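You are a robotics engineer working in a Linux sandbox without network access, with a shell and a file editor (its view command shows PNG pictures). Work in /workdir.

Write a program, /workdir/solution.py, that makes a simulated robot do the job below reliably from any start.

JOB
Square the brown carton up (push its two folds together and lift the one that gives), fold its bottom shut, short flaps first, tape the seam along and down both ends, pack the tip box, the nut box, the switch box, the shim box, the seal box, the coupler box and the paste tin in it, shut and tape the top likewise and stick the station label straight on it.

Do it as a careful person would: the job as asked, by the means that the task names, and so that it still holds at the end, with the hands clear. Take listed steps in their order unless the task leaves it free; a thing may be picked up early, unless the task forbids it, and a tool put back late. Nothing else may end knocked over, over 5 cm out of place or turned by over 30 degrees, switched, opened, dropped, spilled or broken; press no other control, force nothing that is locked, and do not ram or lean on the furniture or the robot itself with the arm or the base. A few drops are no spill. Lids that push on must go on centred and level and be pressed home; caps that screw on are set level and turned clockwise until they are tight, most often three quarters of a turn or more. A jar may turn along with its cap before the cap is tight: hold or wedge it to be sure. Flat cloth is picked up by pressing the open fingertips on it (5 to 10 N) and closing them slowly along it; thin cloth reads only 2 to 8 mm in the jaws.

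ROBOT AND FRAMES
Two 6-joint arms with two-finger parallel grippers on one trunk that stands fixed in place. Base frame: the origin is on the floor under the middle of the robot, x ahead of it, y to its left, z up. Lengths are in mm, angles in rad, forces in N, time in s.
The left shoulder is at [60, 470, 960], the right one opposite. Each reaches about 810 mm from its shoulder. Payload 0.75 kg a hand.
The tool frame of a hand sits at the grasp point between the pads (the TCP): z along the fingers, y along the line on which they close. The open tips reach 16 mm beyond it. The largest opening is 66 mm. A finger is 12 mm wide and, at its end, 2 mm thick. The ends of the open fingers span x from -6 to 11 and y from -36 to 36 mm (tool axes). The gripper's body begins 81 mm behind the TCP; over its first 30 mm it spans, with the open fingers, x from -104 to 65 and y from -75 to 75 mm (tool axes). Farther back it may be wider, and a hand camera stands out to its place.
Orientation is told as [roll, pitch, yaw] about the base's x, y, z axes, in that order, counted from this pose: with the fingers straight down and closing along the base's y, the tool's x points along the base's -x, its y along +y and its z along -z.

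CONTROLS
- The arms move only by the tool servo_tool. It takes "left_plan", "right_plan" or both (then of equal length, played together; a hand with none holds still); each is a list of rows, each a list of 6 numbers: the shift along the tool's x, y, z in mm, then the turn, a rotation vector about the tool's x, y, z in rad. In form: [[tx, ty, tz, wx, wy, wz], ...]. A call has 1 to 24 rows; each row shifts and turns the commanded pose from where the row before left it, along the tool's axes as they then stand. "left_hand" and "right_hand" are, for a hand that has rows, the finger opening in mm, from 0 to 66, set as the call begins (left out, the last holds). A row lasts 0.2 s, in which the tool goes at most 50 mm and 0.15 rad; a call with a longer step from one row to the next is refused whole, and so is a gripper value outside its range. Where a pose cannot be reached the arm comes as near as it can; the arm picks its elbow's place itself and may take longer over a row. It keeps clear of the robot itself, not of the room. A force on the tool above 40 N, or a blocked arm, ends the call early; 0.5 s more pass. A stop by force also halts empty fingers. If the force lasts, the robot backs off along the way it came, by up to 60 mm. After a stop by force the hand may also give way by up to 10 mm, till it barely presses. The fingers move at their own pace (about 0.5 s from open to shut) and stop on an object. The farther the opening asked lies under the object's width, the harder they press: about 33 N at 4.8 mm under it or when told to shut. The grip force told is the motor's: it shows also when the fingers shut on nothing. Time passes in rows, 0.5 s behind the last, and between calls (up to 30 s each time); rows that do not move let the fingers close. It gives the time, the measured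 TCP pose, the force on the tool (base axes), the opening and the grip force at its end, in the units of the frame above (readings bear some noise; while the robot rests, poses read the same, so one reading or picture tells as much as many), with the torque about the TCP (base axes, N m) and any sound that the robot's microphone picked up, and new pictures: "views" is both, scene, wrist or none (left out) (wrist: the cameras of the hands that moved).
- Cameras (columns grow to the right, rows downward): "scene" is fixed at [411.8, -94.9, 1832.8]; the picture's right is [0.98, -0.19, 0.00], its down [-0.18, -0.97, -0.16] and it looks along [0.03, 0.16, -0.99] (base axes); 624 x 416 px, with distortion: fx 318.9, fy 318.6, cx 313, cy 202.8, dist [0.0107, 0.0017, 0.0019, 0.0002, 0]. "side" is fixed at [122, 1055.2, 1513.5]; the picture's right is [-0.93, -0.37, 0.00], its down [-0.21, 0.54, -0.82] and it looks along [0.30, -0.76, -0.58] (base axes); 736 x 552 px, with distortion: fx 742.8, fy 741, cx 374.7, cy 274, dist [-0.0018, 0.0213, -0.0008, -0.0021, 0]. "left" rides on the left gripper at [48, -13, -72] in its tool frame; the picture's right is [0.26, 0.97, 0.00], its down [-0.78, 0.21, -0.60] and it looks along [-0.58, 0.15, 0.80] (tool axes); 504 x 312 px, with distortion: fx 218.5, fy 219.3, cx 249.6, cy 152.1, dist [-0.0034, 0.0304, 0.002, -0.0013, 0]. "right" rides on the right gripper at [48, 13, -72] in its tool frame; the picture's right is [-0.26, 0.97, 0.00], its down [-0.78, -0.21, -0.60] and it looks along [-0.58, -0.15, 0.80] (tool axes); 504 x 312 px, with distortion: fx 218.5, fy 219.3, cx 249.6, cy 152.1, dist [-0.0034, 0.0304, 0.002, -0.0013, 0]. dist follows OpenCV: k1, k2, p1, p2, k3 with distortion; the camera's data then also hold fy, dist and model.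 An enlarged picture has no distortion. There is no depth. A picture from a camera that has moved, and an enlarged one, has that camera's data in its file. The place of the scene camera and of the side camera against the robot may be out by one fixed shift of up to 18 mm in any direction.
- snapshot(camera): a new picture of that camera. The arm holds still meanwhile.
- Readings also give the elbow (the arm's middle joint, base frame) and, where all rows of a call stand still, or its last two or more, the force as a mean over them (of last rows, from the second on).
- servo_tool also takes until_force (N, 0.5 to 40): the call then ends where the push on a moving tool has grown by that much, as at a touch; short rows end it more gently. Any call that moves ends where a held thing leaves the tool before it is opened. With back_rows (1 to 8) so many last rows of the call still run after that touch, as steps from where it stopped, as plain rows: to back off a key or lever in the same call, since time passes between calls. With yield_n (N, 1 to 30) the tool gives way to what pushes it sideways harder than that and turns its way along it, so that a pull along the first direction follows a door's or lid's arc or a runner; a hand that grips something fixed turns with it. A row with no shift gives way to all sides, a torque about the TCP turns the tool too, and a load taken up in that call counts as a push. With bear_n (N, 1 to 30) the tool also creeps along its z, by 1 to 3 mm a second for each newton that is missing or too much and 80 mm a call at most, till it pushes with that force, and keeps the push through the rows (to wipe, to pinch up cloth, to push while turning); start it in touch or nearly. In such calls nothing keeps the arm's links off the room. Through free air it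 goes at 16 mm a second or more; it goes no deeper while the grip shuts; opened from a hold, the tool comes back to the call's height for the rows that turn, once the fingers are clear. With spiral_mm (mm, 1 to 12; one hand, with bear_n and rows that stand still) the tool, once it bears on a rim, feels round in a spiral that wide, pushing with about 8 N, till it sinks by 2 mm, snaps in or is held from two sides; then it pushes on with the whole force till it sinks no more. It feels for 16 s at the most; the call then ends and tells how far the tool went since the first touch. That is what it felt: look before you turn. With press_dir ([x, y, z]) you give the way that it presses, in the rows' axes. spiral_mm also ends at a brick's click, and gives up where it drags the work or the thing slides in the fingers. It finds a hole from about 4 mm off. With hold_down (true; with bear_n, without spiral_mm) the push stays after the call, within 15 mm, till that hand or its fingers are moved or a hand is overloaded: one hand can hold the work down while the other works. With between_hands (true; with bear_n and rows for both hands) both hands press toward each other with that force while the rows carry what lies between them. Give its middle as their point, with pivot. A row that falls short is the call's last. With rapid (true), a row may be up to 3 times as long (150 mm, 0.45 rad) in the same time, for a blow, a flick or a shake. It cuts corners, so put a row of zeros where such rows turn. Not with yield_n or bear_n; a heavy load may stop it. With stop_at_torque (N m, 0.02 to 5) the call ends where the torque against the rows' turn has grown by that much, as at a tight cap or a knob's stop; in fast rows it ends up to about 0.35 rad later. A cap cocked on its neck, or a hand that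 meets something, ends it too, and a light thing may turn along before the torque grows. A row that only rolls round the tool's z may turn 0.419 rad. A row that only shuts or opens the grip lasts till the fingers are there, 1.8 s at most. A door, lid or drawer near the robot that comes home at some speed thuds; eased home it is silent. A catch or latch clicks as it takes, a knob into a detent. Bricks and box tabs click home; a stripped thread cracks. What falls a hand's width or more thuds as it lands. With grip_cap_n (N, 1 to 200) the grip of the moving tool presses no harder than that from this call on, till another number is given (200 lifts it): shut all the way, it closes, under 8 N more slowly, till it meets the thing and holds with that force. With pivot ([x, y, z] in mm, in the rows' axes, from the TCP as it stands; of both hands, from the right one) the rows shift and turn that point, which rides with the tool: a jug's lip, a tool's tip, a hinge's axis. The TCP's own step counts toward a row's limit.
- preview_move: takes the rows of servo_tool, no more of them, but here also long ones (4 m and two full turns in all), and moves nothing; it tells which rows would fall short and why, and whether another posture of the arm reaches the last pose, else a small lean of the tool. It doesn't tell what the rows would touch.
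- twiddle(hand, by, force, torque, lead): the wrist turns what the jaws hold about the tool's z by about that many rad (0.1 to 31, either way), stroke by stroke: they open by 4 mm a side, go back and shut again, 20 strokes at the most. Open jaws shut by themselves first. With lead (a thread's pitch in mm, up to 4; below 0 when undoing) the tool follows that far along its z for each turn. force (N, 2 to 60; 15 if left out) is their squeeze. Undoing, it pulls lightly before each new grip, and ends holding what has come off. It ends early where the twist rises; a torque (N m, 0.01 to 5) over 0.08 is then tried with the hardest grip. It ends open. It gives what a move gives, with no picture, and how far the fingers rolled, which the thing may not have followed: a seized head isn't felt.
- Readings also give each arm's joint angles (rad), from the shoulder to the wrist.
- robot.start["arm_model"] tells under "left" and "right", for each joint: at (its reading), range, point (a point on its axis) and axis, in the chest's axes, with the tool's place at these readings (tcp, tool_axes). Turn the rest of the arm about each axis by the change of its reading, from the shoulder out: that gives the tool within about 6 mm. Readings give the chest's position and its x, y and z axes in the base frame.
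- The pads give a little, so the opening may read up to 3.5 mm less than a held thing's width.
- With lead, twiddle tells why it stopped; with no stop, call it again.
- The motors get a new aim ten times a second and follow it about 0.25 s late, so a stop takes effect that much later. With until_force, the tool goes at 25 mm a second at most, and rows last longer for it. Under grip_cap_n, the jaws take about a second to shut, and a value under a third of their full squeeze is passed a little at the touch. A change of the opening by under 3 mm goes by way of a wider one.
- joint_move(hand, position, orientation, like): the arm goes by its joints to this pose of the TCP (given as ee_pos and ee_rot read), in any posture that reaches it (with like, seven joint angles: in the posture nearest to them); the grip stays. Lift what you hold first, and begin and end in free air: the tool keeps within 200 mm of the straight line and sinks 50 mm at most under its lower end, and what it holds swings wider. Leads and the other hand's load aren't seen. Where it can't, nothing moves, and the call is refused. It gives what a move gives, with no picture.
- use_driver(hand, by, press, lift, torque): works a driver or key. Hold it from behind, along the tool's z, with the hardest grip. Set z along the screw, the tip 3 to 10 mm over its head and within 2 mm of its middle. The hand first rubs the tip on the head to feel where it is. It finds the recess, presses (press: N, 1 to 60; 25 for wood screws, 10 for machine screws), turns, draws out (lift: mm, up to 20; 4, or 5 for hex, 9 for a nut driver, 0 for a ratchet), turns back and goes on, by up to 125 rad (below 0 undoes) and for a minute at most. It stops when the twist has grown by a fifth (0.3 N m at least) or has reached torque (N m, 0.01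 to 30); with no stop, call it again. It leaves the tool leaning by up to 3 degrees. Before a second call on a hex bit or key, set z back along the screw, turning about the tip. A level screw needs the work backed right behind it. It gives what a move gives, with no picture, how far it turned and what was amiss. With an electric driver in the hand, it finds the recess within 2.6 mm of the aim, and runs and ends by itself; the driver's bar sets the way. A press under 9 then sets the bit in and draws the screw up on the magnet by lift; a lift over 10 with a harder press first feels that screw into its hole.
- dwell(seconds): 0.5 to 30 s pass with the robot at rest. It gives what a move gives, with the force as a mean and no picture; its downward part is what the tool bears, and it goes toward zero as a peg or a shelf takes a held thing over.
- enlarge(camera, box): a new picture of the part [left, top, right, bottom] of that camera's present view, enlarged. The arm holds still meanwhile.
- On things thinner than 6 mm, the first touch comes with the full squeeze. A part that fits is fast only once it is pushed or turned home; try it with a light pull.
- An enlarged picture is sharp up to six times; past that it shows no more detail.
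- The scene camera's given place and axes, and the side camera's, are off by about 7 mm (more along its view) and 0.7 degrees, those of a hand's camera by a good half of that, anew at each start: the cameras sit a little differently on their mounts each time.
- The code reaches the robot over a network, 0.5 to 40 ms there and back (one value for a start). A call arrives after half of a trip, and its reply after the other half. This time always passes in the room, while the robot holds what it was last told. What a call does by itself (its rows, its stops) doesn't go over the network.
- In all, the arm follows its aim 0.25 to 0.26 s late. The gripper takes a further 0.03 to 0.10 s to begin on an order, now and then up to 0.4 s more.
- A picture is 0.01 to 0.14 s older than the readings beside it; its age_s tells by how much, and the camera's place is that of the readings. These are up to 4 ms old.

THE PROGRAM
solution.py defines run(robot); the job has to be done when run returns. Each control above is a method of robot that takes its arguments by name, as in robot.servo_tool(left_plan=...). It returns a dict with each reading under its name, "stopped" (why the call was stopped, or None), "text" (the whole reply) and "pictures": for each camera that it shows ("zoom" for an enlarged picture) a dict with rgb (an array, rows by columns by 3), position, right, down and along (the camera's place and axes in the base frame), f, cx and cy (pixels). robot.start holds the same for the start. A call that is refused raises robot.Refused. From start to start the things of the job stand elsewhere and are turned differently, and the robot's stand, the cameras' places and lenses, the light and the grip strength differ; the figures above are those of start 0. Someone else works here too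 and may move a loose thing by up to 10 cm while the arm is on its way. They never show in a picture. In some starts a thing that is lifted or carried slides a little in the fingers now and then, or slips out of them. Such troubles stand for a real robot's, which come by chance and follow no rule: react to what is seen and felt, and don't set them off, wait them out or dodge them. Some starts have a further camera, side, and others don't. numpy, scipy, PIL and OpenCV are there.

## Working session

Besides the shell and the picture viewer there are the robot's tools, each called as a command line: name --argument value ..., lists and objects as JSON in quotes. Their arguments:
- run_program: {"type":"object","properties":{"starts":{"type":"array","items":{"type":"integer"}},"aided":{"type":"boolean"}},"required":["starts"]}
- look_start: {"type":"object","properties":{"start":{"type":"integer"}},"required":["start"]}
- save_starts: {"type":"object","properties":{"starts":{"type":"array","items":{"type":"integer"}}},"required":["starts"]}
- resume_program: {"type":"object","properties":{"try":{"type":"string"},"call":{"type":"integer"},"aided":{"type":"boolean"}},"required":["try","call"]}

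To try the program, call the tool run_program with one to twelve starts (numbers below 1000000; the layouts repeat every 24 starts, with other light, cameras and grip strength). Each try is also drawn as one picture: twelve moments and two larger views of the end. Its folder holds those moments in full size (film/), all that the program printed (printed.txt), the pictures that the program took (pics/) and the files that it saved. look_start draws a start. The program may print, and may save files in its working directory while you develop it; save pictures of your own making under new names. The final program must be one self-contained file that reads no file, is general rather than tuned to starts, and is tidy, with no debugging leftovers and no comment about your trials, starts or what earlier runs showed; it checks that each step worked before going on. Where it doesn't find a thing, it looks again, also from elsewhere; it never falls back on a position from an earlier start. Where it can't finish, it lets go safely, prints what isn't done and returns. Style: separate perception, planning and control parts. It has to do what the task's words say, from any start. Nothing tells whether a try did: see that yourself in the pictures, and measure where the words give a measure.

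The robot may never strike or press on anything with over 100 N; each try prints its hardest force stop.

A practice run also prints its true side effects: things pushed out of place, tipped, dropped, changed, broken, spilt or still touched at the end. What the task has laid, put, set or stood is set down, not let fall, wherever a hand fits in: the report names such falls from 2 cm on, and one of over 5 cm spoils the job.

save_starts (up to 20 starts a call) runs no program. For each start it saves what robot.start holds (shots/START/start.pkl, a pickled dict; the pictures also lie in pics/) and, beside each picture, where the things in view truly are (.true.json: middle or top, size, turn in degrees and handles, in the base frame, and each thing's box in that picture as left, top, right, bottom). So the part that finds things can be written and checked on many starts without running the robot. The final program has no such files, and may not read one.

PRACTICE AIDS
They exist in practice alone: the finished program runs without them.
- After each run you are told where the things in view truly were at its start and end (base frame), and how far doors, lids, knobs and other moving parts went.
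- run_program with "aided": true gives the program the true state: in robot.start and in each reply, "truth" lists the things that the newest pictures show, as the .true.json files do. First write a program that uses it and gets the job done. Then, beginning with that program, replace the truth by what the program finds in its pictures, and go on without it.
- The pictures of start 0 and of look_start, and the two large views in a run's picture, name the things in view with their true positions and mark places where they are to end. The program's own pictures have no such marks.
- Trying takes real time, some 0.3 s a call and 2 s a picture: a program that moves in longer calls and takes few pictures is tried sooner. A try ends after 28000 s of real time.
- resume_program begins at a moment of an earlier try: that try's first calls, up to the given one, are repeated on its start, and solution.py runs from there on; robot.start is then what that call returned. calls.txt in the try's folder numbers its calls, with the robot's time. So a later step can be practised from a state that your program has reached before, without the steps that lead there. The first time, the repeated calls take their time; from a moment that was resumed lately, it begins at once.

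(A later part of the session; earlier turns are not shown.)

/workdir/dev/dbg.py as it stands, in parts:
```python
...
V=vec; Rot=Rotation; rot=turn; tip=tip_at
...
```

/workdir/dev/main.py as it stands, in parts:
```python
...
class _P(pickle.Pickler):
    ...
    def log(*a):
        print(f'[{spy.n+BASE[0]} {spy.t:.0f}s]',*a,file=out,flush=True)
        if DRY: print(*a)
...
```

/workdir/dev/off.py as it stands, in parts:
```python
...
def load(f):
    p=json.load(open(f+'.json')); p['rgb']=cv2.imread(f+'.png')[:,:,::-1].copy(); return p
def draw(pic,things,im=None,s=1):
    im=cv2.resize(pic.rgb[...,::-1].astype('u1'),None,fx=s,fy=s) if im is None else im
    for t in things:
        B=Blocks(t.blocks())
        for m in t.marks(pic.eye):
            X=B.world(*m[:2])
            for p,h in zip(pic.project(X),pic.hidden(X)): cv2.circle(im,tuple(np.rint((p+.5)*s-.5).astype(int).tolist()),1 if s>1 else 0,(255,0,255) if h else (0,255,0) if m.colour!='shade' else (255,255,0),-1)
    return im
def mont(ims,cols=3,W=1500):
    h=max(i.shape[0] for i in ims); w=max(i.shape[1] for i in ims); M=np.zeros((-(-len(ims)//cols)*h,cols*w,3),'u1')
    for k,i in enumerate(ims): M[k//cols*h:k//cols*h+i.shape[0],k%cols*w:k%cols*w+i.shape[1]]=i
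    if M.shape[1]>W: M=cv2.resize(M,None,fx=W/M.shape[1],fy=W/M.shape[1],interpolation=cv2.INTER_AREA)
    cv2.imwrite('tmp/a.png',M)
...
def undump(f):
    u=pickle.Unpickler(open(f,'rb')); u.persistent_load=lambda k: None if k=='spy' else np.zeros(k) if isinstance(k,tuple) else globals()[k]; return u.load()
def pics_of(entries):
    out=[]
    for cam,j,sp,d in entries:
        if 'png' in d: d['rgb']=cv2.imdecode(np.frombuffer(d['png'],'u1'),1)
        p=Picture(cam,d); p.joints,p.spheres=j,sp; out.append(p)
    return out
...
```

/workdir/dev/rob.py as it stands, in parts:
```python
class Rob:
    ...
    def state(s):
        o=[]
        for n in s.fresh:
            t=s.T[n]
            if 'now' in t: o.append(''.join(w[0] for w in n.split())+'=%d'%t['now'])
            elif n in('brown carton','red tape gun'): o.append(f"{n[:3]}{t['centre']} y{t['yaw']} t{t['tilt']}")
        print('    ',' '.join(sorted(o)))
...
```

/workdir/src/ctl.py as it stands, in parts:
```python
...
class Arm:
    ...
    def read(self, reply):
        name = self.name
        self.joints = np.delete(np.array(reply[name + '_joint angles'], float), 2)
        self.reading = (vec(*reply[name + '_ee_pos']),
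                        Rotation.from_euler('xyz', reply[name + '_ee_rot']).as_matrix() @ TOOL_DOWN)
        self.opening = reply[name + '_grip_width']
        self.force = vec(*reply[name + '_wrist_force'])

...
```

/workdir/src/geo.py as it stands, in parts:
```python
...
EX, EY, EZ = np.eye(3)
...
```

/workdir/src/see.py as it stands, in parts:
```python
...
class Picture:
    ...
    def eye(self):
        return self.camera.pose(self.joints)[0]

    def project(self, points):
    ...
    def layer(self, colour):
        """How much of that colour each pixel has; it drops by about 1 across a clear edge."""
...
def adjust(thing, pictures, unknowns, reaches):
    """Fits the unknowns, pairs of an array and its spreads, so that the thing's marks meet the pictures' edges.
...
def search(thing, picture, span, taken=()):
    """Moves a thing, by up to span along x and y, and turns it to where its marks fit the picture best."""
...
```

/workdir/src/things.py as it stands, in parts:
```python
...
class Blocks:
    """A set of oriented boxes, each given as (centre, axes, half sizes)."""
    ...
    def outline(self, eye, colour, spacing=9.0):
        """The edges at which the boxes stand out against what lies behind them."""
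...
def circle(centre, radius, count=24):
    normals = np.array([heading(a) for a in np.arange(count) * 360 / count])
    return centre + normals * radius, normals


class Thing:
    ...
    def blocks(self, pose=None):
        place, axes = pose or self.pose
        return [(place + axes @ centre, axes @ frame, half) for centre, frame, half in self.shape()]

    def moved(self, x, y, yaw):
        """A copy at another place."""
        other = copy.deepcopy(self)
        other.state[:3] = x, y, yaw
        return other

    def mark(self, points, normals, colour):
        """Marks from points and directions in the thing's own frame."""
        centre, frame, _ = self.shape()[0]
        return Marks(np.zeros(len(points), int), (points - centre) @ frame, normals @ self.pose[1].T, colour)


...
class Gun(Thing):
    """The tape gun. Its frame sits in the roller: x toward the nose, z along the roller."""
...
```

```bash
cd /workdir && for s in 0 5 7 10; do echo == $s; ./dl 050_start$s 78 999 200 | grep "see carton" | sed 's/see carton//; s/\[[^]]*\] ERR//' | awk '{printf "%s ",$0; if(NR%2==0) print ""}'; done
```

```text
== 0
[84 89s]  True 0.99 139  [0.9 1.1 0.3 0 0.1 0.6 _ 0 _ _] [100 128s]  True 1.00 141  [0.2 1.6 0.2 0.5 0.2 0.7 _ 0.3 _ _] 
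[111 150s]  True 1.00 145  [0.4 2.2 0.3 0.3 0.1 -1 _ 0.7 _ 0.2] [119 164s]  True 0.82 239  [-1 2.7 0.4 0.1 0.7 1.1 _ 2.1 _ -1.1] 
[129 180s]  True 0.82 235  [0.4 2.5 0.3 0.1 1 1.9 1.4 2.2 0.3 -1.2] [136 197s]  True 0.74 259  [-1.8 1.6 0.3 0.2 0.1 -1.1 -1.2 -4.9 2.6 -2.2] 
[143 210s]  True 0.93 206  [1 1.8 0.3 0.3 0 -3 _ 3 _ -1.9] [151 222s]  True 0.90 148  [1.1 2 0.4 0.2 0.3 0.6 _ 2.3 _ 1.2] 
[163 237s]  True 0.95 253  [0.2 0.1 0.3 0.5 1 0.3 0.4 2.9 0.3 0.8] [180 271s]  True 0.96 87  [0 1 0.7 0.4 0.9 -1.1 0.9 0 0.3 0] 
[185 280s]  True 1.00 69  [0.3 1 0.5 0.2 0.6 -1.5 0.3 0 0.3 0] == 5
[83 89s]  True 0.99 123  [-6 0.7 0 0 0 0.5 0 _ 0 _] [87 96s]  True 0.97 102  [-6.1 0.7 0 0 0 0.5 0 _ 0 _] 
[89 99s]  True 0.93 115  [-6.1 0.6 0 0 0 0.5 0 _ 0 _] [93 106s]  True 0.96 101  [-5.9 0.7 0 0 0 0.5 0 _ 0 _] 
[95 110s]  True 0.95 116  [-6 0.8 0.1 0 0 0.5 0 _ 0 _] [99 116s]  True 0.95 100  [-6 0.6 0 0 0 0.5 0 _ 0 _] 
[104 124s]  True 0.98 138  [-6 0.5 0 0 0.1 0.4 0 0 0 _] [120 163s]  True 0.84 127  [-2.9 0.6 0.1 0.5 0.7 0.2 _ 0.2 0.8 1] 
[128 179s]  True 0.96 139  [-3.4 1.2 0.3 0 0.9 -2.2 _ 0.1 _ 1.5] [136 193s]  True 0.82 173  [-1.5 1.3 0.1 0 0.4 0.9 _ 1 _ 0.3] 
[146 208s]  True 0.81 171  [-1.1 1.5 0.1 0.2 0.7 1.7 3.8 1.3 -3.5 0.2] [153 225s]  True 0.77 221  [-7.4 0.1 0.5 0.3 0 0.5 -1.5 -4.9 1.9 3.3] 
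[159 236s]  True 0.93 169  [-4.7 0.8 0.4 0.7 0.9 -2.4 _ 0.7 _ 2.1] [167 249s]  True 0.94 228  [-5.1 0.5 0.8 0.5 0.2 0.3 _ -3.1 _ 1.8] 
[178 263s]  True 0.88 316  [-5.5 0.2 0.4 0.5 0.2 0.1 -2.2 -3.3 1.2 1] [195 298s]  True 0.89 109  [-5.3 0.2 0.2 0.6 0.3 0.2 0.3 0 0.3 0] 
[200 306s]  True 1.00 102  [-5.6 0.1 0.1 0 0.4 0.5 0.3 0 0.3 0] [262 421s]  True 0.98 157  [-4.8 0.1 0.2 0.4 0.2 0.5 _ 0 0.2 0] 
[270 434s]  True 0.82 107  [-6 0.8 0.1 0 2 1.1 _ 0.1 _ 0.1] [280 452s]  True 0.87 113  [-5.2 0.8 0.1 0 2.4 0.6 _ 0.1 _ 0.1] 
[288 469s]  True 0.99 147  [-3.5 1.2 0.1 0.1 0.3 0.7 _ 0.9 _ 0.1] [305 491s]  True 0.99 131  [-4.1 1.6 0.1 0.2 0.6 0.9 _ 1.1 0.3 _] 
[320 514s]  True 0.99 145  [-3.6 1.4 0.2 0.2 0.7 -1.7 _ 0.9 -1 _] [335 538s]  True 0.99 143  [-3.5 1.7 0.2 0.3 0.6 -2.5 1.6 0.7 _ _] 
[350 560s]  True 1.00 143  [-3.3 1.6 0.1 0.3 0.6 -3.3 1.3 0.7 _ _] [365 585s]  True 0.99 144  [-3.2 1.6 0.1 0.2 0.7 -3.8 1.3 0.5 _ _] 
[380 609s]  True 0.99 146  [-3.2 1.7 0.1 0.3 0.6 -4.5 1.1 0.5 _ _] [395 632s]  True 0.99 145  [-2.9 1.6 0.1 0.2 0.6 -5.2 1 0.4 _ _] 
[411 659s]  True 1.00 146  [-2.8 1.6 0.1 0.1 0.6 -5.5 _ 0.3 -1.5 0.2] == 7
[86 96s]  True 0.95 173  [0.6 0.4 0.2 0 0.1 0.5 _ 0 _ _] [102 134s]  True 0.81 137  [0.3 6.9 0.1 -3.3 0.3 0.2 _ _ -2.2 0.3] 
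[111 152s]  True 0.87 145  [0.5 6.7 0.2 -3 0.2 -2.1 _ 1.8 _ 1.3] [119 166s]  True 0.79 170  [2.7 1.5 0.1 0.2 0.1 0.6 _ 0.7 _ 2.3] 
[129 181s]  True 0.78 167  [3.1 1.4 0.1 0.3 0.3 1.6 3.9 0.7 -3.2 2.6] [136 199s]  True 0.74 216  [-1.2 2.2 0.5 1.4 0 0.5 0 -3.8 0.2 2.3] 
[142 208s]  True 0.86 160  [0.5 2.4 0.7 0.8 1.3 -1.4 _ -2.4 _ 2.4] [150 220s]  True 0.90 188  [0.2 2.1 0.1 0 0.6 0.9 _ -1 _ 2.8] 
[161 233s]  True 0.88 277  [0.4 0.7 0.1 0.7 0.2 0.5 -1 0.1 2.9 0.2] [178 267s]  True 0.89 85  [0.2 2.6 0.5 0.2 0.2 -1.4 0.1 0.1 0.2 0.1] 
[183 276s]  True 0.87 68  [0.2 2.4 0.4 0.8 0.2 -2.7 0.3 0 0.3 0] [245 391s]  True 0.93 120  [0.2 1.5 0 0.1 0.5 -3.4 _ 0 _ 0] 
[253 403s]  True 0.77 99  [-2.1 2.5 0.5 0.3 1.8 1 _ 0.1 _ 0.1] [263 423s]  True 0.79 100  [-1.6 2.5 0.4 0.3 2.1 0.4 _ 0.1 _ 0.1] 
[271 441s]  True 1.00 128  [1.9 0.5 0 0.3 0.1 0.5 _ 0.8 _ 2.4] [283 458s]  True 1.00 131  [2.2 0 0 0.4 0 -1.2 _ -1 1.6 _] 
[303 485s]  True 0.99 131  [2 0.3 0.1 0.3 0.1 -1.7 _ 0.9 1.6 _] [318 508s]  True 1.00 132  [2.1 0.2 0.2 0.4 0 -2.2 2 -1 _ _] 
[334 531s]  True 1.00 132  [1.9 0.4 0.1 0.3 0 -2.7 2 -1 _ _] [349 554s]  True 0.99 140  [2 0.2 0.2 0.3 0 -3.2 1.9 -1.2 _ _] 
[364 578s]  True 1.00 139  [1.9 0.4 0.1 0.3 0 -3.8 1.7 -1.1 _ _] [379 603s]  True 0.99 141  [2 0.3 0.1 0.2 0 -4.4 1.6 -1.2 _ _] 
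[396 629s]  True 1.00 143  [2.3 0.4 0 0.1 0.1 -4.7 _ -1.1 1.3 1.9] [403 646s]  True 0.77 173  [1 1.4 0.1 0.6 0.6 0.2 1 0.9 0 -1.4] 
[411 663s]  True 0.99 134  [2.3 1.4 0 0.1 0 -3 _ 0.9 _ -1.4] [419 675s]  True 0.99 141  [1 1 0.2 0.2 0.5 -1.7 _ 0.8 _ -1.3] 
[430 688s]  True 0.96 240  [0.1 0.8 0.2 0.1 0.2 0.4 0.8 0.8 2.3 0.2] [448 724s]  True 1.00 68  [0 1.6 0.4 -1.3 0.1 -1.4 -2.4 0 0.3 0] 
[453 733s]  True 0.96 65  [0.1 1.6 0.2 0.3 0.1 -2.3 0.3 0 0.3 _] == 10
[82 87s]  True 1.00 136  [-2 -1.9 0.5 0 0 0.5 0 _ 0 _] [86 93s]  True 0.98 126  [-2 -1.8 0.7 0 0 0.5 0 _ 0 _] 
[91 101s]  True 1.00 133  [-2.1 -1.9 0.7 0 0 0.7 _ 0 0 _] [107 139s]  True 0.99 141  [0 -2.2 0.6 0.7 0.4 0.8 _ 0 _ 0.7] 
[119 160s]  True 0.99 146  [0.5 -1.8 0.5 0.5 0.6 0.2 _ 0.1 _ 0.5] [127 174s]  True 0.88 193  [0.7 -2 0.5 0 0.5 1.5 _ 0.9 _ 0.2] 
[137 188s]  True 0.88 193  [0.8 -2.1 0.6 0 0.6 2.6 2.6 1.1 -2.4 0.2] [144 206s]  True 0.88 273  [-2.6 -2.1 0.6 0.4 0 1.4 0.4 -2.8 1 0.6] 
[152 222s]  True 1.00 189  [0.1 -2.3 0.7 0.2 0.9 0.2 _ 0.1 _ 0.3] [160 234s]  True 0.98 256  [-2.6 -2.9 0.2 0.5 0.2 0.4 _ 0.6 _ 2.6] 
[170 247s]  True 0.97 364  [-2.4 -2.2 0.3 0.6 0 0 0.4 -1.1 -1.1 0.4] [187 281s]  True 0.89 93  [-2.8 -2.2 0.6 0.4 0.3 0.1 0.5 0 0.3 0] 
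[192 290s]  True 0.98 95  [-3.3 -2.4 0.8 0.4 0.4 0.3 0.3 0 0.3 0] 
```

```bash
cd /workdir && cat > mvd <<'E'
#!/usr/bin/env python3
# mvd run : when things moved
import pickle,sys,numpy as np
L=pickle.load(open(f'runs/{sys.argv[1]}/log.pkl','rb')); P={}
for i,r in enumerate(L):
    for t in r.get('truth',[]):
        n=t['name']
        if 'carton' in n or (len(sys.argv)>2 and not any(k in n for k in sys.argv[2:])): continue
        c=np.array(t['centre'])
        if n in P and np.linalg.norm(c-P[n][1])>3 and P[n][1][2]<780 and (c[1]>180 or 'gun' in n): print(n,P[n][0],'->',i,P[n][1],c,t['yaw'],t['tilt'])
        P[n]=(i,c)
E
chmod +x mvd; ./mvd 050_start0; ./dl 050_start0 86 119 | grep -v see | cut -c1-170;  echo; ./dl 050_start5 404 414 250 | grep -v "^ "; echo; ./dl 050_start10 229 236 250 | grep -v "^ "; grep " hold True\| hold False" runs/050*/dev.txt | cut -c1-200
```

```text
tip box 33 -> 34 [384. 328. 756.] [368. 302. 756.] -65.0 0
red tape gun 192 -> 193 [ 600. -283.  769.] [ 591. -294.  769.] 9.0 0
[86 94s] mv l [420 260 742] give [-1 -1 1] F [-6 3 8] g0 r [422 -141 748] give [0 0 3] F [-6 -5 12] g62 C [424 43 95 2 90 1 _ 0 _ _]
[87 96s] mv r [422 -141 756] give [1 0 0] F [6 4 -6] g62 C [424 43 95 2 90 1 _ 0 _ _]
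[88 97s] mv r [422 -131 755] give [2 -1 -1] F [-7 -8 2] g62 C [424 44 94 2 90 0 _ 0 _ _]
[89 98s] mv l [424 259 743] give [2 -2 2] F [2 17 7] g0 r [422 -129 755] give [1 1 -1] F [2 -15 6] g64 C [424 45 93 2 90 0 _ 0 _ _]
[90 100s] mv r [417 -127 780] give [-3 -1 -3] F [8 -10 -4] g65 C [422 45 92 10 90 12 _ 0 _ _]
[91 102s] mv l [423 260 742] give [1 -2 1] F [-3 10 5] g0 r [418 -108 845] give [0 0 3] F [6 -5 0] g63 C [422 56 92 32 90 42 _ 0 _ _]
[92 105s] mv l [424 230 742] give [0 -2 -1] F [-5 5 2] g0 r [407 -14 935] give [-4 6 2] F [-5 -7 2] g62 C [417 90 91 86 90 84 _ 0 _ _]
[93 106s] mv r [406 -13 935] give [-5 6 2] F [4 1 5] g62 C [417 90 91 87 90 84 _ 0 _ _]
[94 108s] mv l [412 371 901] give [0 0 1] F [0 0 -5] g0 C [416 91 91 86 90 82 _ 0 0 _]
[95 112s] mv r [397 123 889] give [-1 0 4] F [-8 -12 6] g62 C [416 161 92 135 90 57 _ 0 0 _]
[97 125s] mv r [408 5 936] give [0 2 1] F [7 8 3] g62 C [416 97 93 95 90 82 _ 0 0 _]
[98 128s] mv r [413 -52 992] give [0 2 0] F [9 7 -1] g62 C [416 94 93 93 90 82 _ 0 _ _]
[101 130s] STEP 2 standing it on its top
[101 130s] carry [430 35 92 90] {}
[101 130s] plan left 0.74 ('hold_wall', {'spin': -45, 'first': 15, 'last': 0}, ([0.1, 0.7, 2 , 1.4, 1.4, -1.8])) 1.6s slack 0.46 q2@3/26 step 0.10 room (12, 1, 'sph41@[46
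[102 134s] mv l [415 372 905] give [3 1 5] F [6 -1 0] g56 C [416 94 93 93 90 0 _ 0 _ _]
[105 140s] plan right 0.97 ('hold_wall', {'spin': 90, 'first': 0, 'last': 0}, ([0.5, 0.9, 1.7, -1.2, -1.3, -1.1])) 0.0s slack 0.27 q2@3/26 step 0.10 room (11, 1, 'sph41@[
[106 141s] mv r [413 -54 993] give [0 -1 1] F [6 5 -1] g56 C [416 94 93 93 90 0 _ 0 _ _]
[112 152s] mv l [408 236 827] give [0 1 -1] F [-5 2 4] g56 r [422 -41 826] give [-1 0 -2] F [-6 -3 6] g56 C [416 94 93 93 90 0 _ 0 _ 0]
[113 154s] mv l [409 222 826] give [-1 1 -1] F [-6 2 5] g56 r [424 -29 827] give [2 -2 -1] F [-4 -5 4] g56 C [417 95 93 92 90 0 _ 0 _ 0]
[114 155s] mv l [410 221 827] give [1 0 -1] F [-1 6 2] g56 r [426 -28 826] give [3 -1 -2] F [-4 -8 5] g56 C [418 95 93 90 90 0 _ 0 _ 0]
[115 158s] mv l [418 191 918] give [0 2 0] F [7 4 -6] g56 r [429 -58 917] give [0 -1 -1] F [7 -1 -7] g56 C [426 65 92 90 135 91 _ 0 _ 0]
[116 161s] mv l [426 161 877] give [1 2 0] F [-7 9 6] g56 r [434 -89 876] give [0 0 -1] F [-6 -9 5] g56 C [433 35 91 90 0 48 _ 0 _ 0]
[117 162s] mv l [427 160 877] give [2 2 0] F [-7 4 6] g56 r [435 -89 877] give [1 0 0] F [-3 -3 4] g56 C [434 34 91 90 0 48 _ 0 _ 0]
[118 164s] mv l [426 183 897] give [1 -1 0] F [7 -2 -7] g56 r [435 -113 896] give [-1 0 -1] F [7 3 -7] g56 C [434 34 91 90 0 48 _ 0 _ 0]

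[404 647s] STEP 18 folding the short top flaps
[404 647s] plan right 0.52 ('push_short', {'spin': 0, 'out': 26, 'near': 0}, ([0.6, 0.4, 2 , 1.7, 0.9, -2.3])) 0.2s slack 0.55 q2@9/10 step 0.21 room (4, 8, 'sph13@[377 -24 822]')
[404 647s] plan left 0.41 ('push_short', {'spin': 180, 'out': 26, 'near': 0}, ([0.2, 0.3, 2.2, 1.5, 1.1, -2.5])) 0.2s slack 0.58 q6@0/10 step 0.19 room (3, 7, 'sph34@[437 159 917]')
[405 649s] mv l [372 65 963] give [2 -1 3] F [4 -7 -2] g0 C [375 61 90 88 0 -1 0 0 1 0]
[409 657s] mv r [342 -556 1072] give [1 0 0] F [1 -2 3] g0 C [375 61 90 88 0 -1 0 0 1 _]
[411 659s] see carton True 1.00 146 [371.7 62.7 90 87.7 0.7 -6.5 1.5 0.3 0.3 0.2] ERR [-2.8 1.6 0.1 0.1 0.6 -5.5 _ 0.3 -1.5 0.2]
[412 663s] mv l [379 135 874] give [4 4 2] F [-7 8 4] g0 r [376 -9 875] give [5 -3 2] F [-6 -10 6] g0 C [375 61 90 88 0 -1 0 59 1 60]
[413 666s] !! ['stopped in row 11 (left hand): the force on the tool passed its limit at 40 N (the readings are from after the stop); the commanded pose is now the measured one']
[413 666s] mv l [413 134 840] give [0 0 0] F [3 -2 4] g0 r [367 2 799] give [0 0 0] F [6 8 -1] g0 C [381 57 87 88 0 -1 _ 98 _ 129]
[413 666s] Traceback (most recent call last):
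<run_path>.Failed: a move ended early (stopped in row 11 (left hand): the force on the tool passed its limit at 40 N (the readings are from after the stop); the commanded pose is now the measured one)


[229 362s] !! ['heard: snap']
[229 362s] mv r [230 12 1152] give [0 3 3] F [0 1 -9] g22 C [415 -81 150 92 0 -1 90 90 90 _]
[229 362s] roller [225 0.8 35.8] tilt 5 cant -2.0 skew 0.4 hold [-184.7 36.5 4.9] 33.4 Fw 2.5
[230 365s] mv l [439 9 1021] give [2 0 2] F [6 -5 -3] g52 C [415 -81 150 92 0 -1 90 90 90 _]
[232 371s] mv r [575 -194 1059] give [4 -1 -2] F [-13 -5 -10] g22 C [415 -81 150 92 0 -1 90 90 90 _]
[232 371s] roller [-149.6 4.9 -51.2] tilt -4 cant -1.4 skew 0.1 hold [-184.4 33.9 8] 33.6 Fw 2.2
[233 372s] STEP 8 putting the tape gun back
[233 372s] plan right 0.98 ('carry_gun', {'height': 1215, 'swerve': 0}, ([0.5, 0.4, 2.1, 0 , 1.4, -2.3])) 0.0s slack 0.46 q3@25/26 step 0.09 room (18, 7, 'sph51@[473 -254 858]')
[235 380s] mv r [270 -355 998] give [-2 0 -2] F [8 3 -2] g22 C [414 -81 149 90 0 -1 90 90 90 _]
[235 380s] roller [121.7 -325.2 -87.5] tilt -31 cant 29.6 skew 48.2 hold [-185.6 31 -2.3] 30.4 Fw 6.5
[235 380s] plan right 0.78 ('pick_gun', {'askew': 9}, ([0.6, 0.1, 2.7, -2.7, 0.6, 0.2])) 0.0s slack 0.27 q4@3/4 step 0.14 room (-8, 1, 'sph46@[189 -367 810]')
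[235 380s] Traceback (most recent call last):
<run_path>.Failed: the right hand has no room to work

runs/050_start10/dev.txt:[205 316s] hold True 0.34 26 [-187.5   34.5    4.6   33.8] true [-183.5   33.7    7.8] 34.0 roller err [4.5 1.9 2.4]
runs/050_start5/dev.txt:[214 333s] hold True 0.44 25 [-177.2   34.5   -3.2   31.8] true [-175.    31.8   -3.7] 31.9 roller err [ 2.4 -1.8 -1.2]
runs/050_start7/dev.txt:[196 302s] hold True 0.42 32 [-176.4   34.5   -0.    34.2] true [-175.8   35.5   -1.6] 34.6 roller err [ 1.1  3.1 -4.1]
runs/050_start7/dev.txt:[466 757s] hold True 0.56 32 [-175.2   34.5    1.9   35.5] true [-174.7   34.1   -0.1] 35.8 roller err [ 0.6  0.3 -2.8]
```

```bash
cd /workdir && ./vv 3 "$(ls runs/050_start5/pics/*zoom.png | tail -2 | head -1)" "$(ls runs/050_start5/pics/*zoom.png | tail -1)" "runs/050_start1/pics/007*.png"
```

```text
(no output)
```

View /workdir/tmp/a.png

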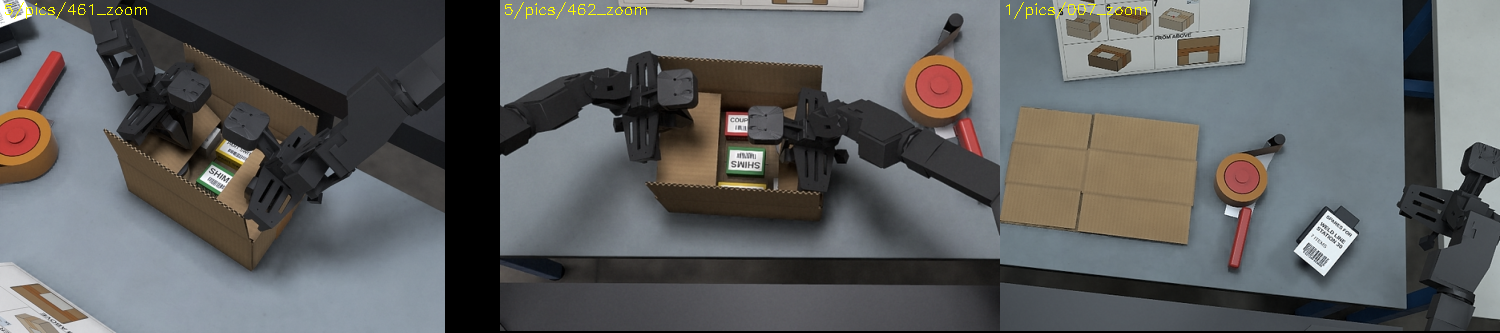

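```bash
cd /workdir
cat > tmp/g.py <<'E'
exec(open('dev/off.py').read())
fs=[f for f in sorted(glob.glob('runs/050*/see*.pkl')) if os.path.getsize(f)]
D=[]
for f in fs:
    b,a,k,tr,E=undump(f)
    if isinstance(b,Gun) and tr is not None: D.append((f,tr,pics_of(E)))
old=Gun.shape
ims=[]
for hy,hz,r in ((12,14.5,0),(11,14,0),(12,14.5,3),(11.5,15,3),(11,15,3),(11,15,4)):
    Gun.shape=lambda s:[(V(-232,34.5,0),np.eye(3),V(64,hy,hz-r)),(V(-232,34.5,0),np.eye(3),V(64,hy-r-.01,hz))]+old(s)[1:]
    def marks(self,eye): return [Blocks(self.blocks()[:2]).outline(eye,'red',6),self.mark(*circle(self.ROLL+EZ*26,37.5),'red')]
    Gun.marks=marks; o=[]
    for f,tr,P in D:
        g=Gun(); g.state[:]=tr; search(g,P[0],60); o.append(adjust(g,P,[(g.state,(6,6,4))],(5,4,3))[0])
        if r==4 and ('start1/see007' in f or 'start7/see007' in f):
            c=P[0].project(g.middle).astype(int); im=draw(P[0],[g],s=4); ims.append(im[max(0,c[1]*4-330):c[1]*4+450,c[0]*4-250:c[0]*4+250]); ims.append(cv2.resize(np.dstack([P[0].layer('red')*255]*3).astype('u1'),None,fx=4,fy=4)[max(0,c[1]*4-330):c[1]*4+450,c[0]*4-250:c[0]*4+250])
    print(hy,hz,r,(np.array(o)*100).round())
mont(ims,4)
E
python3 tmp/g.py
```

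```text
12 14.5 0 [ 65.  63.  50.  52.  62.  68.  96.  65.  61.  70.  95.  95.  70. 100.  88.]
11 14 0 [ 91.  79.  88.  88.  93.  98.  92.  92.  84.  97. 100. 100.  97.  91.  87.]
12 14.5 3 [ 86.  75.  59.  59.  89.  92.  94.  73.  69.  91.  94. 100.  97.  97.  95.]
11.5 15 3 [ 94.  75.  92.  92.  89.  93.  94.  78.  81.  95.  97. 100.  99.  97.  97.]
11 15 3 [97. 75. 92. 92. 91. 95. 94. 97. 94. 95. 97. 99. 99. 94. 94.]
11 15 4 [95. 77. 94. 94. 92. 96. 97. 99. 95. 96. 97. 99. 97. 95. 94.]
```

View /workdir/tmp/a.png

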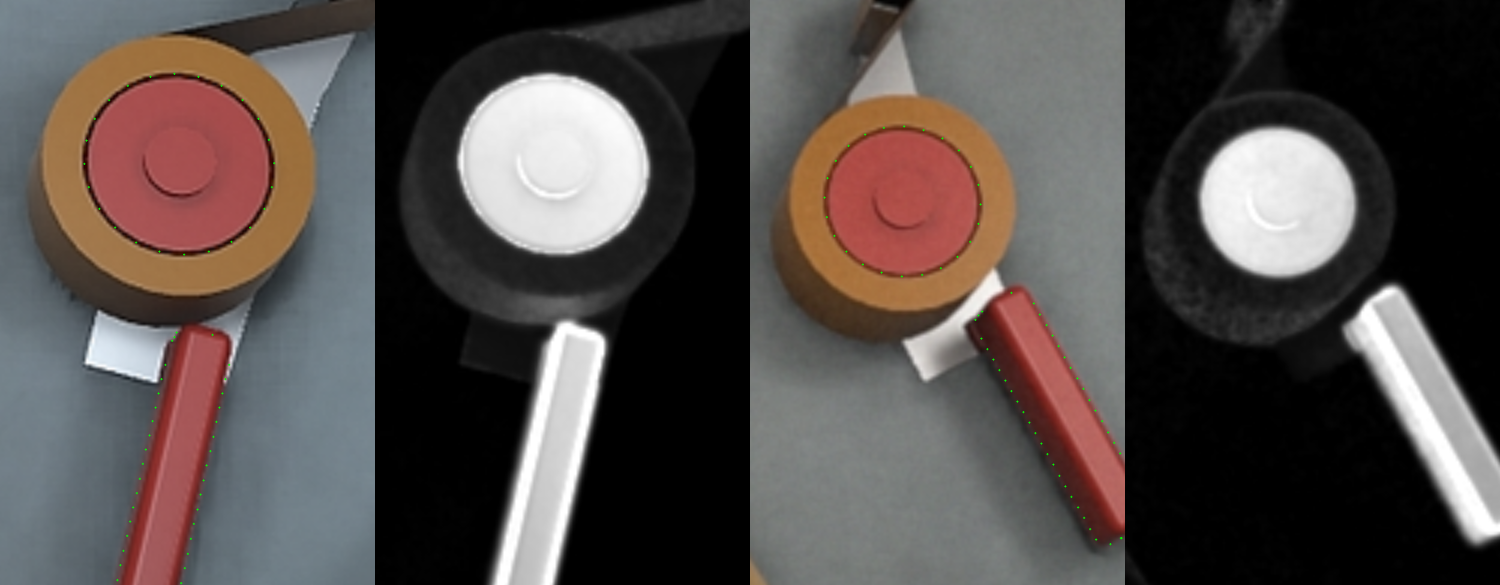

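```bash
cd /workdir && python3 - <<'E'
import pickle,numpy as np
L=pickle.load(open('runs/050_start0/log.pkl','rb'))
for i in range(186,196):
    r=L[i]
    if 't' in r: print(i,r['left_ee_pos'],r['left_wrist_force'],r['right_ee_pos'],r['right_grip_width'],r['stopped'])
E
for s in 0 5 7 10; do grep -A12 "STEP 3\|STEP 18" runs/050_start$s/dev.txt | grep -B2 "STEP 4\|STEP 19" | grep "mv" | sed 's/.* C //'; done; ./dl 050_start7 272 325 190 | grep -v "plan\|see carton"; grep -h "see.*\(box\|tin\)" runs/050_start[57]/dev.txt | awk -F'[][ ]' '$2>200' | cut -c1-120
```

```text
186 [374.2, -39.1, 947.5] [-0.5, 1.1, 24.5] [423.2, -160.6, 1034.6] 0.0 None
187 [374.2, -39.2, 947.5] [-0.6, 0.7, 23.6] [422.7, -160.7, 1035.0] 50.1 None
188 [374.2, -39.2, 947.5] [-0.3, 1.2, 24.2] [581.9, -295.9, 925.8] 50.1 None
189 [374.2, -39.2, 947.5] [0.4, 0.3, 24.1] [570.7, -300.4, 843.3] 50.1 None
191 [374.2, -39.2, 947.5] [0.1, 1.3, 24.1] [554.5, -302.7, 775.9] 50.1 None
192 [374.2, -39.3, 947.5] [0.1, 1.8, 23.8] [554.8, -302.5, 775.9] 21.7 None
193 [374.8, -39.6, 948.9] [0.2, -0.1, 2.3] [576.2, -299.6, 856.0] 0.0 stopped in row 7 (right hand): the held thing left the tool; the commanded pose is now the measured one
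[437.  34.  92.  90.  -0.  -2.   0.  80.   0.  79.]
[411.  34.  93.  91.   0.  -1.  -1.  80.   0.  79.]
[406.  34.  93.  91.   0.  -1.  -1.  80.   0.  80.]
[374.  59.  91.  88.   0.  -0.   0.  78.   1.  79.]
[409.  39.  94.  91.  -0.  -1.   0.  79.   0.  81.]
[272 443s] STEP 11 packing the tip box
[275 448s] mv l [358 216 816] give [-2 0 0] F [0 -1 -3] g60 C [364 65 91 88 0 0 _ 0 _ _]
[279 453s] see tip box True 1.00 28 [293.2 317.7 -86.8] ERR [-1.8 1.7 0.2]
[280 455s] mv l [292 317 753] give [-1 0 -1] F [1 0 2] g60 C [364 65 91 88 0 0 _ 0 1 _]
[281 457s] mv l [294 318 753] give [0 0 -1] F [-1 0 4] g41 C [364 65 91 88 0 0 _ 0 1 _]
[282 458s] mv l [295 316 824] give [2 -2 0] F [3 -1 -6] g41 C [364 65 91 88 0 0 _ 0 1 _]
[286 462s] swing left [0.37, 0.29, 2.44, -2.69, 0.66, -1.42] [0.52, 0.13, 2.16, -2.13, 0.14, -1.17] (1,) True
[288 463s] swing left [0.51, 0.12, 2.18, -2.14, 0.15, -1.17] [0.59, 0.04, 2.04, -1.86, 0.12, -1.04] (0,) True
[289 464s] swing left [0.59, 0.04, 2.06, -1.87, 0.11, -1.03] [0.66, 0.04, 1.89, -1.58, 0.38, 0.92] (0,) True
[289 464s] swing left [0.51, 0.12, 2.18, -2.14, 0.15, -1.17] [0.66, 0.04, 1.89, -1.58, 0.38, 0.92] (1,) True
[291 470s] mv l [404 142 780] give [-3 0 -3] F [0 -1 2] g41 C [364 65 91 88 0 0 1 0 _ _]
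[292 471s] mv l [407 142 770] give [0 0 3] F [-3 4 10] g41 C [365 64 91 88 0 0 1 0 _ _]
[293 472s] mv l [413 142 767] give [-1 0 -1] F [-5 7 2] g58 C [365 64 91 88 0 0 1 0 _ _]
[294 475s] mv l [408 141 980] give [1 -1 2] F [1 -2 -4] g58 C [365 64 91 88 0 0 1 0 1 0]
[295 476s] STEP 12 packing the nut box
[296 477s] mv l [408 142 983] give [1 0 5] F [-1 1 -4] g63 C [365 64 91 88 0 0 1 0 1 0]
[299 480s] see nut box True 1.00 28 [307.7 431.6 -92.2] ERR [-1.3 0.4 0.2]
[300 482s] mv l [308 432 758] give [1 0 0] F [2 -1 4] g63 C [365 64 91 88 0 0 _ 0 _ _]
[301 483s] mv l [308 432 758] give [1 0 0] F [0 0 10] g44 C [365 64 91 88 0 0 _ 0 _ _]
[302 485s] mv l [308 434 828] give [0 2 0] F [1 0 -9] g44 C [365 64 91 88 0 0 _ 0 1 _]
[306 493s] mv l [352 141 779] give [0 0 -3] F [0 0 1] g44 C [365 64 91 88 0 0 _ 0 _ _]
[307 494s] mv l [352 140 771] give [0 0 5] F [-5 6 12] g44 C [365 64 91 88 0 0 _ 0 _ _]
[308 496s] mv l [352 138 770] give [2 -3 3] F [6 -6 -3] g56 C [365 64 91 88 0 0 _ 0 _ _]
[309 498s] mv l [353 141 980] give [0 0 3] F [0 -1 -4] g56 C [365 64 91 88 0 0 1 0 1 0]
[310 499s] STEP 13 packing the seal box
[311 500s] mv l [353 141 981] give [1 0 4] F [0 0 -3] g64 C [365 64 91 88 0 0 1 0 1 0]
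[314 504s] see seal box True 1.00 20 [480.5 295.1 85.1] ERR [-1.5 1.1 0.1]
[315 506s] mv l [483 295 752] give [2 0 0] F [0 -1 2] g64 C [365 64 91 88 0 0 1 0 _ _]
[316 507s] mv l [483 295 751] give [2 0 -1] F [-3 1 1] g43 C [365 64 91 88 0 0 1 0 _ _]
[317 508s] mv l [482 296 823] give [1 1 1] F [1 -1 -6] g43 C [365 64 91 88 0 0 1 0 _ _]
[321 516s] mv l [331 -9 779] give [0 -1 -1] F [-1 1 2] g43 C [365 65 91 88 0 0 _ _ _ 0]
[322 517s] mv l [333 -12 770] give [2 -3 6] F [-6 7 8] g43 C [365 65 91 88 0 0 _ _ _ 0]
[323 518s] mv l [328 -9 766] give [3 0 1] F [8 -8 -5] g62 C [365 65 91 88 0 0 _ _ _ 0]
[324 521s] mv l [331 -9 976] give [0 0 0] F [2 -2 -4] g62 C [365 65 90 88 0 0 1 0 1 0]
[325 522s] STEP 14 packing the paste tin
[301 486s] see tip box True 1.00 28 [283.4 301.2  67.6] ERR [-4.6  2.2 -0.4]
[316 509s] see nut box True 1.00 28 [280.6 425.4  68.4] ERR [-5.4  1.4  0.4]
[331 532s] see seal box True 0.96 22 [462.5 328.3 -81.3] ERR [-6.5  2.3 -0.3]
[346 555s] see paste tin True 0.83 15 [545.8 311.3   8.2] ERR [-5.2  0.3  0. ]
[361 580s] see switch box True 1.00 26 [369.5 307.6 -68.6] ERR [-5.5  1.6 -0.6]
[376 604s] see coupler box True 1.00 28 [487.9 426.   60.7] ERR [-5.1 -0.  -0.3]
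[391 627s] see shim box True 1.00 28 [391.8 401.  -88.2] ERR [-6.2  1.  -0.2]
[279 453s] see tip box True 1.00 28 [293.2 317.7 -86.8] ERR [-1.8  1.7  0.2]
[299 480s] see nut box True 1.00 28 [307.7 431.6 -92.2] ERR [-1.3 -0.4 -0.2]
[314 504s] see seal box True 1.00 20 [480.5 295.1  85.1] ERR [-1.5  1.1  0.1]
[329 526s] see paste tin False 0.82 14 [563.8 325.6  -8. ] ERR [-1.2 -0.4  0. ]
[330 526s] see paste tin True 1.00 21 [563.7 325.8 -15.4] ERR [-1.3 -0.2  0. ]
[345 549s] see switch box True 0.92 22 [389.7 309.8  77.8] ERR [-1.3  0.8 -0.2]
[360 573s] see coupler box True 1.00 28 [466.4 408.4 -85.6] ERR [-0.6  1.4  0.4]
[375 598s] see shim box True 1.00 28 [376.3 441.1 -86.4] ERR [-0.7  0.1 -0.4]
```

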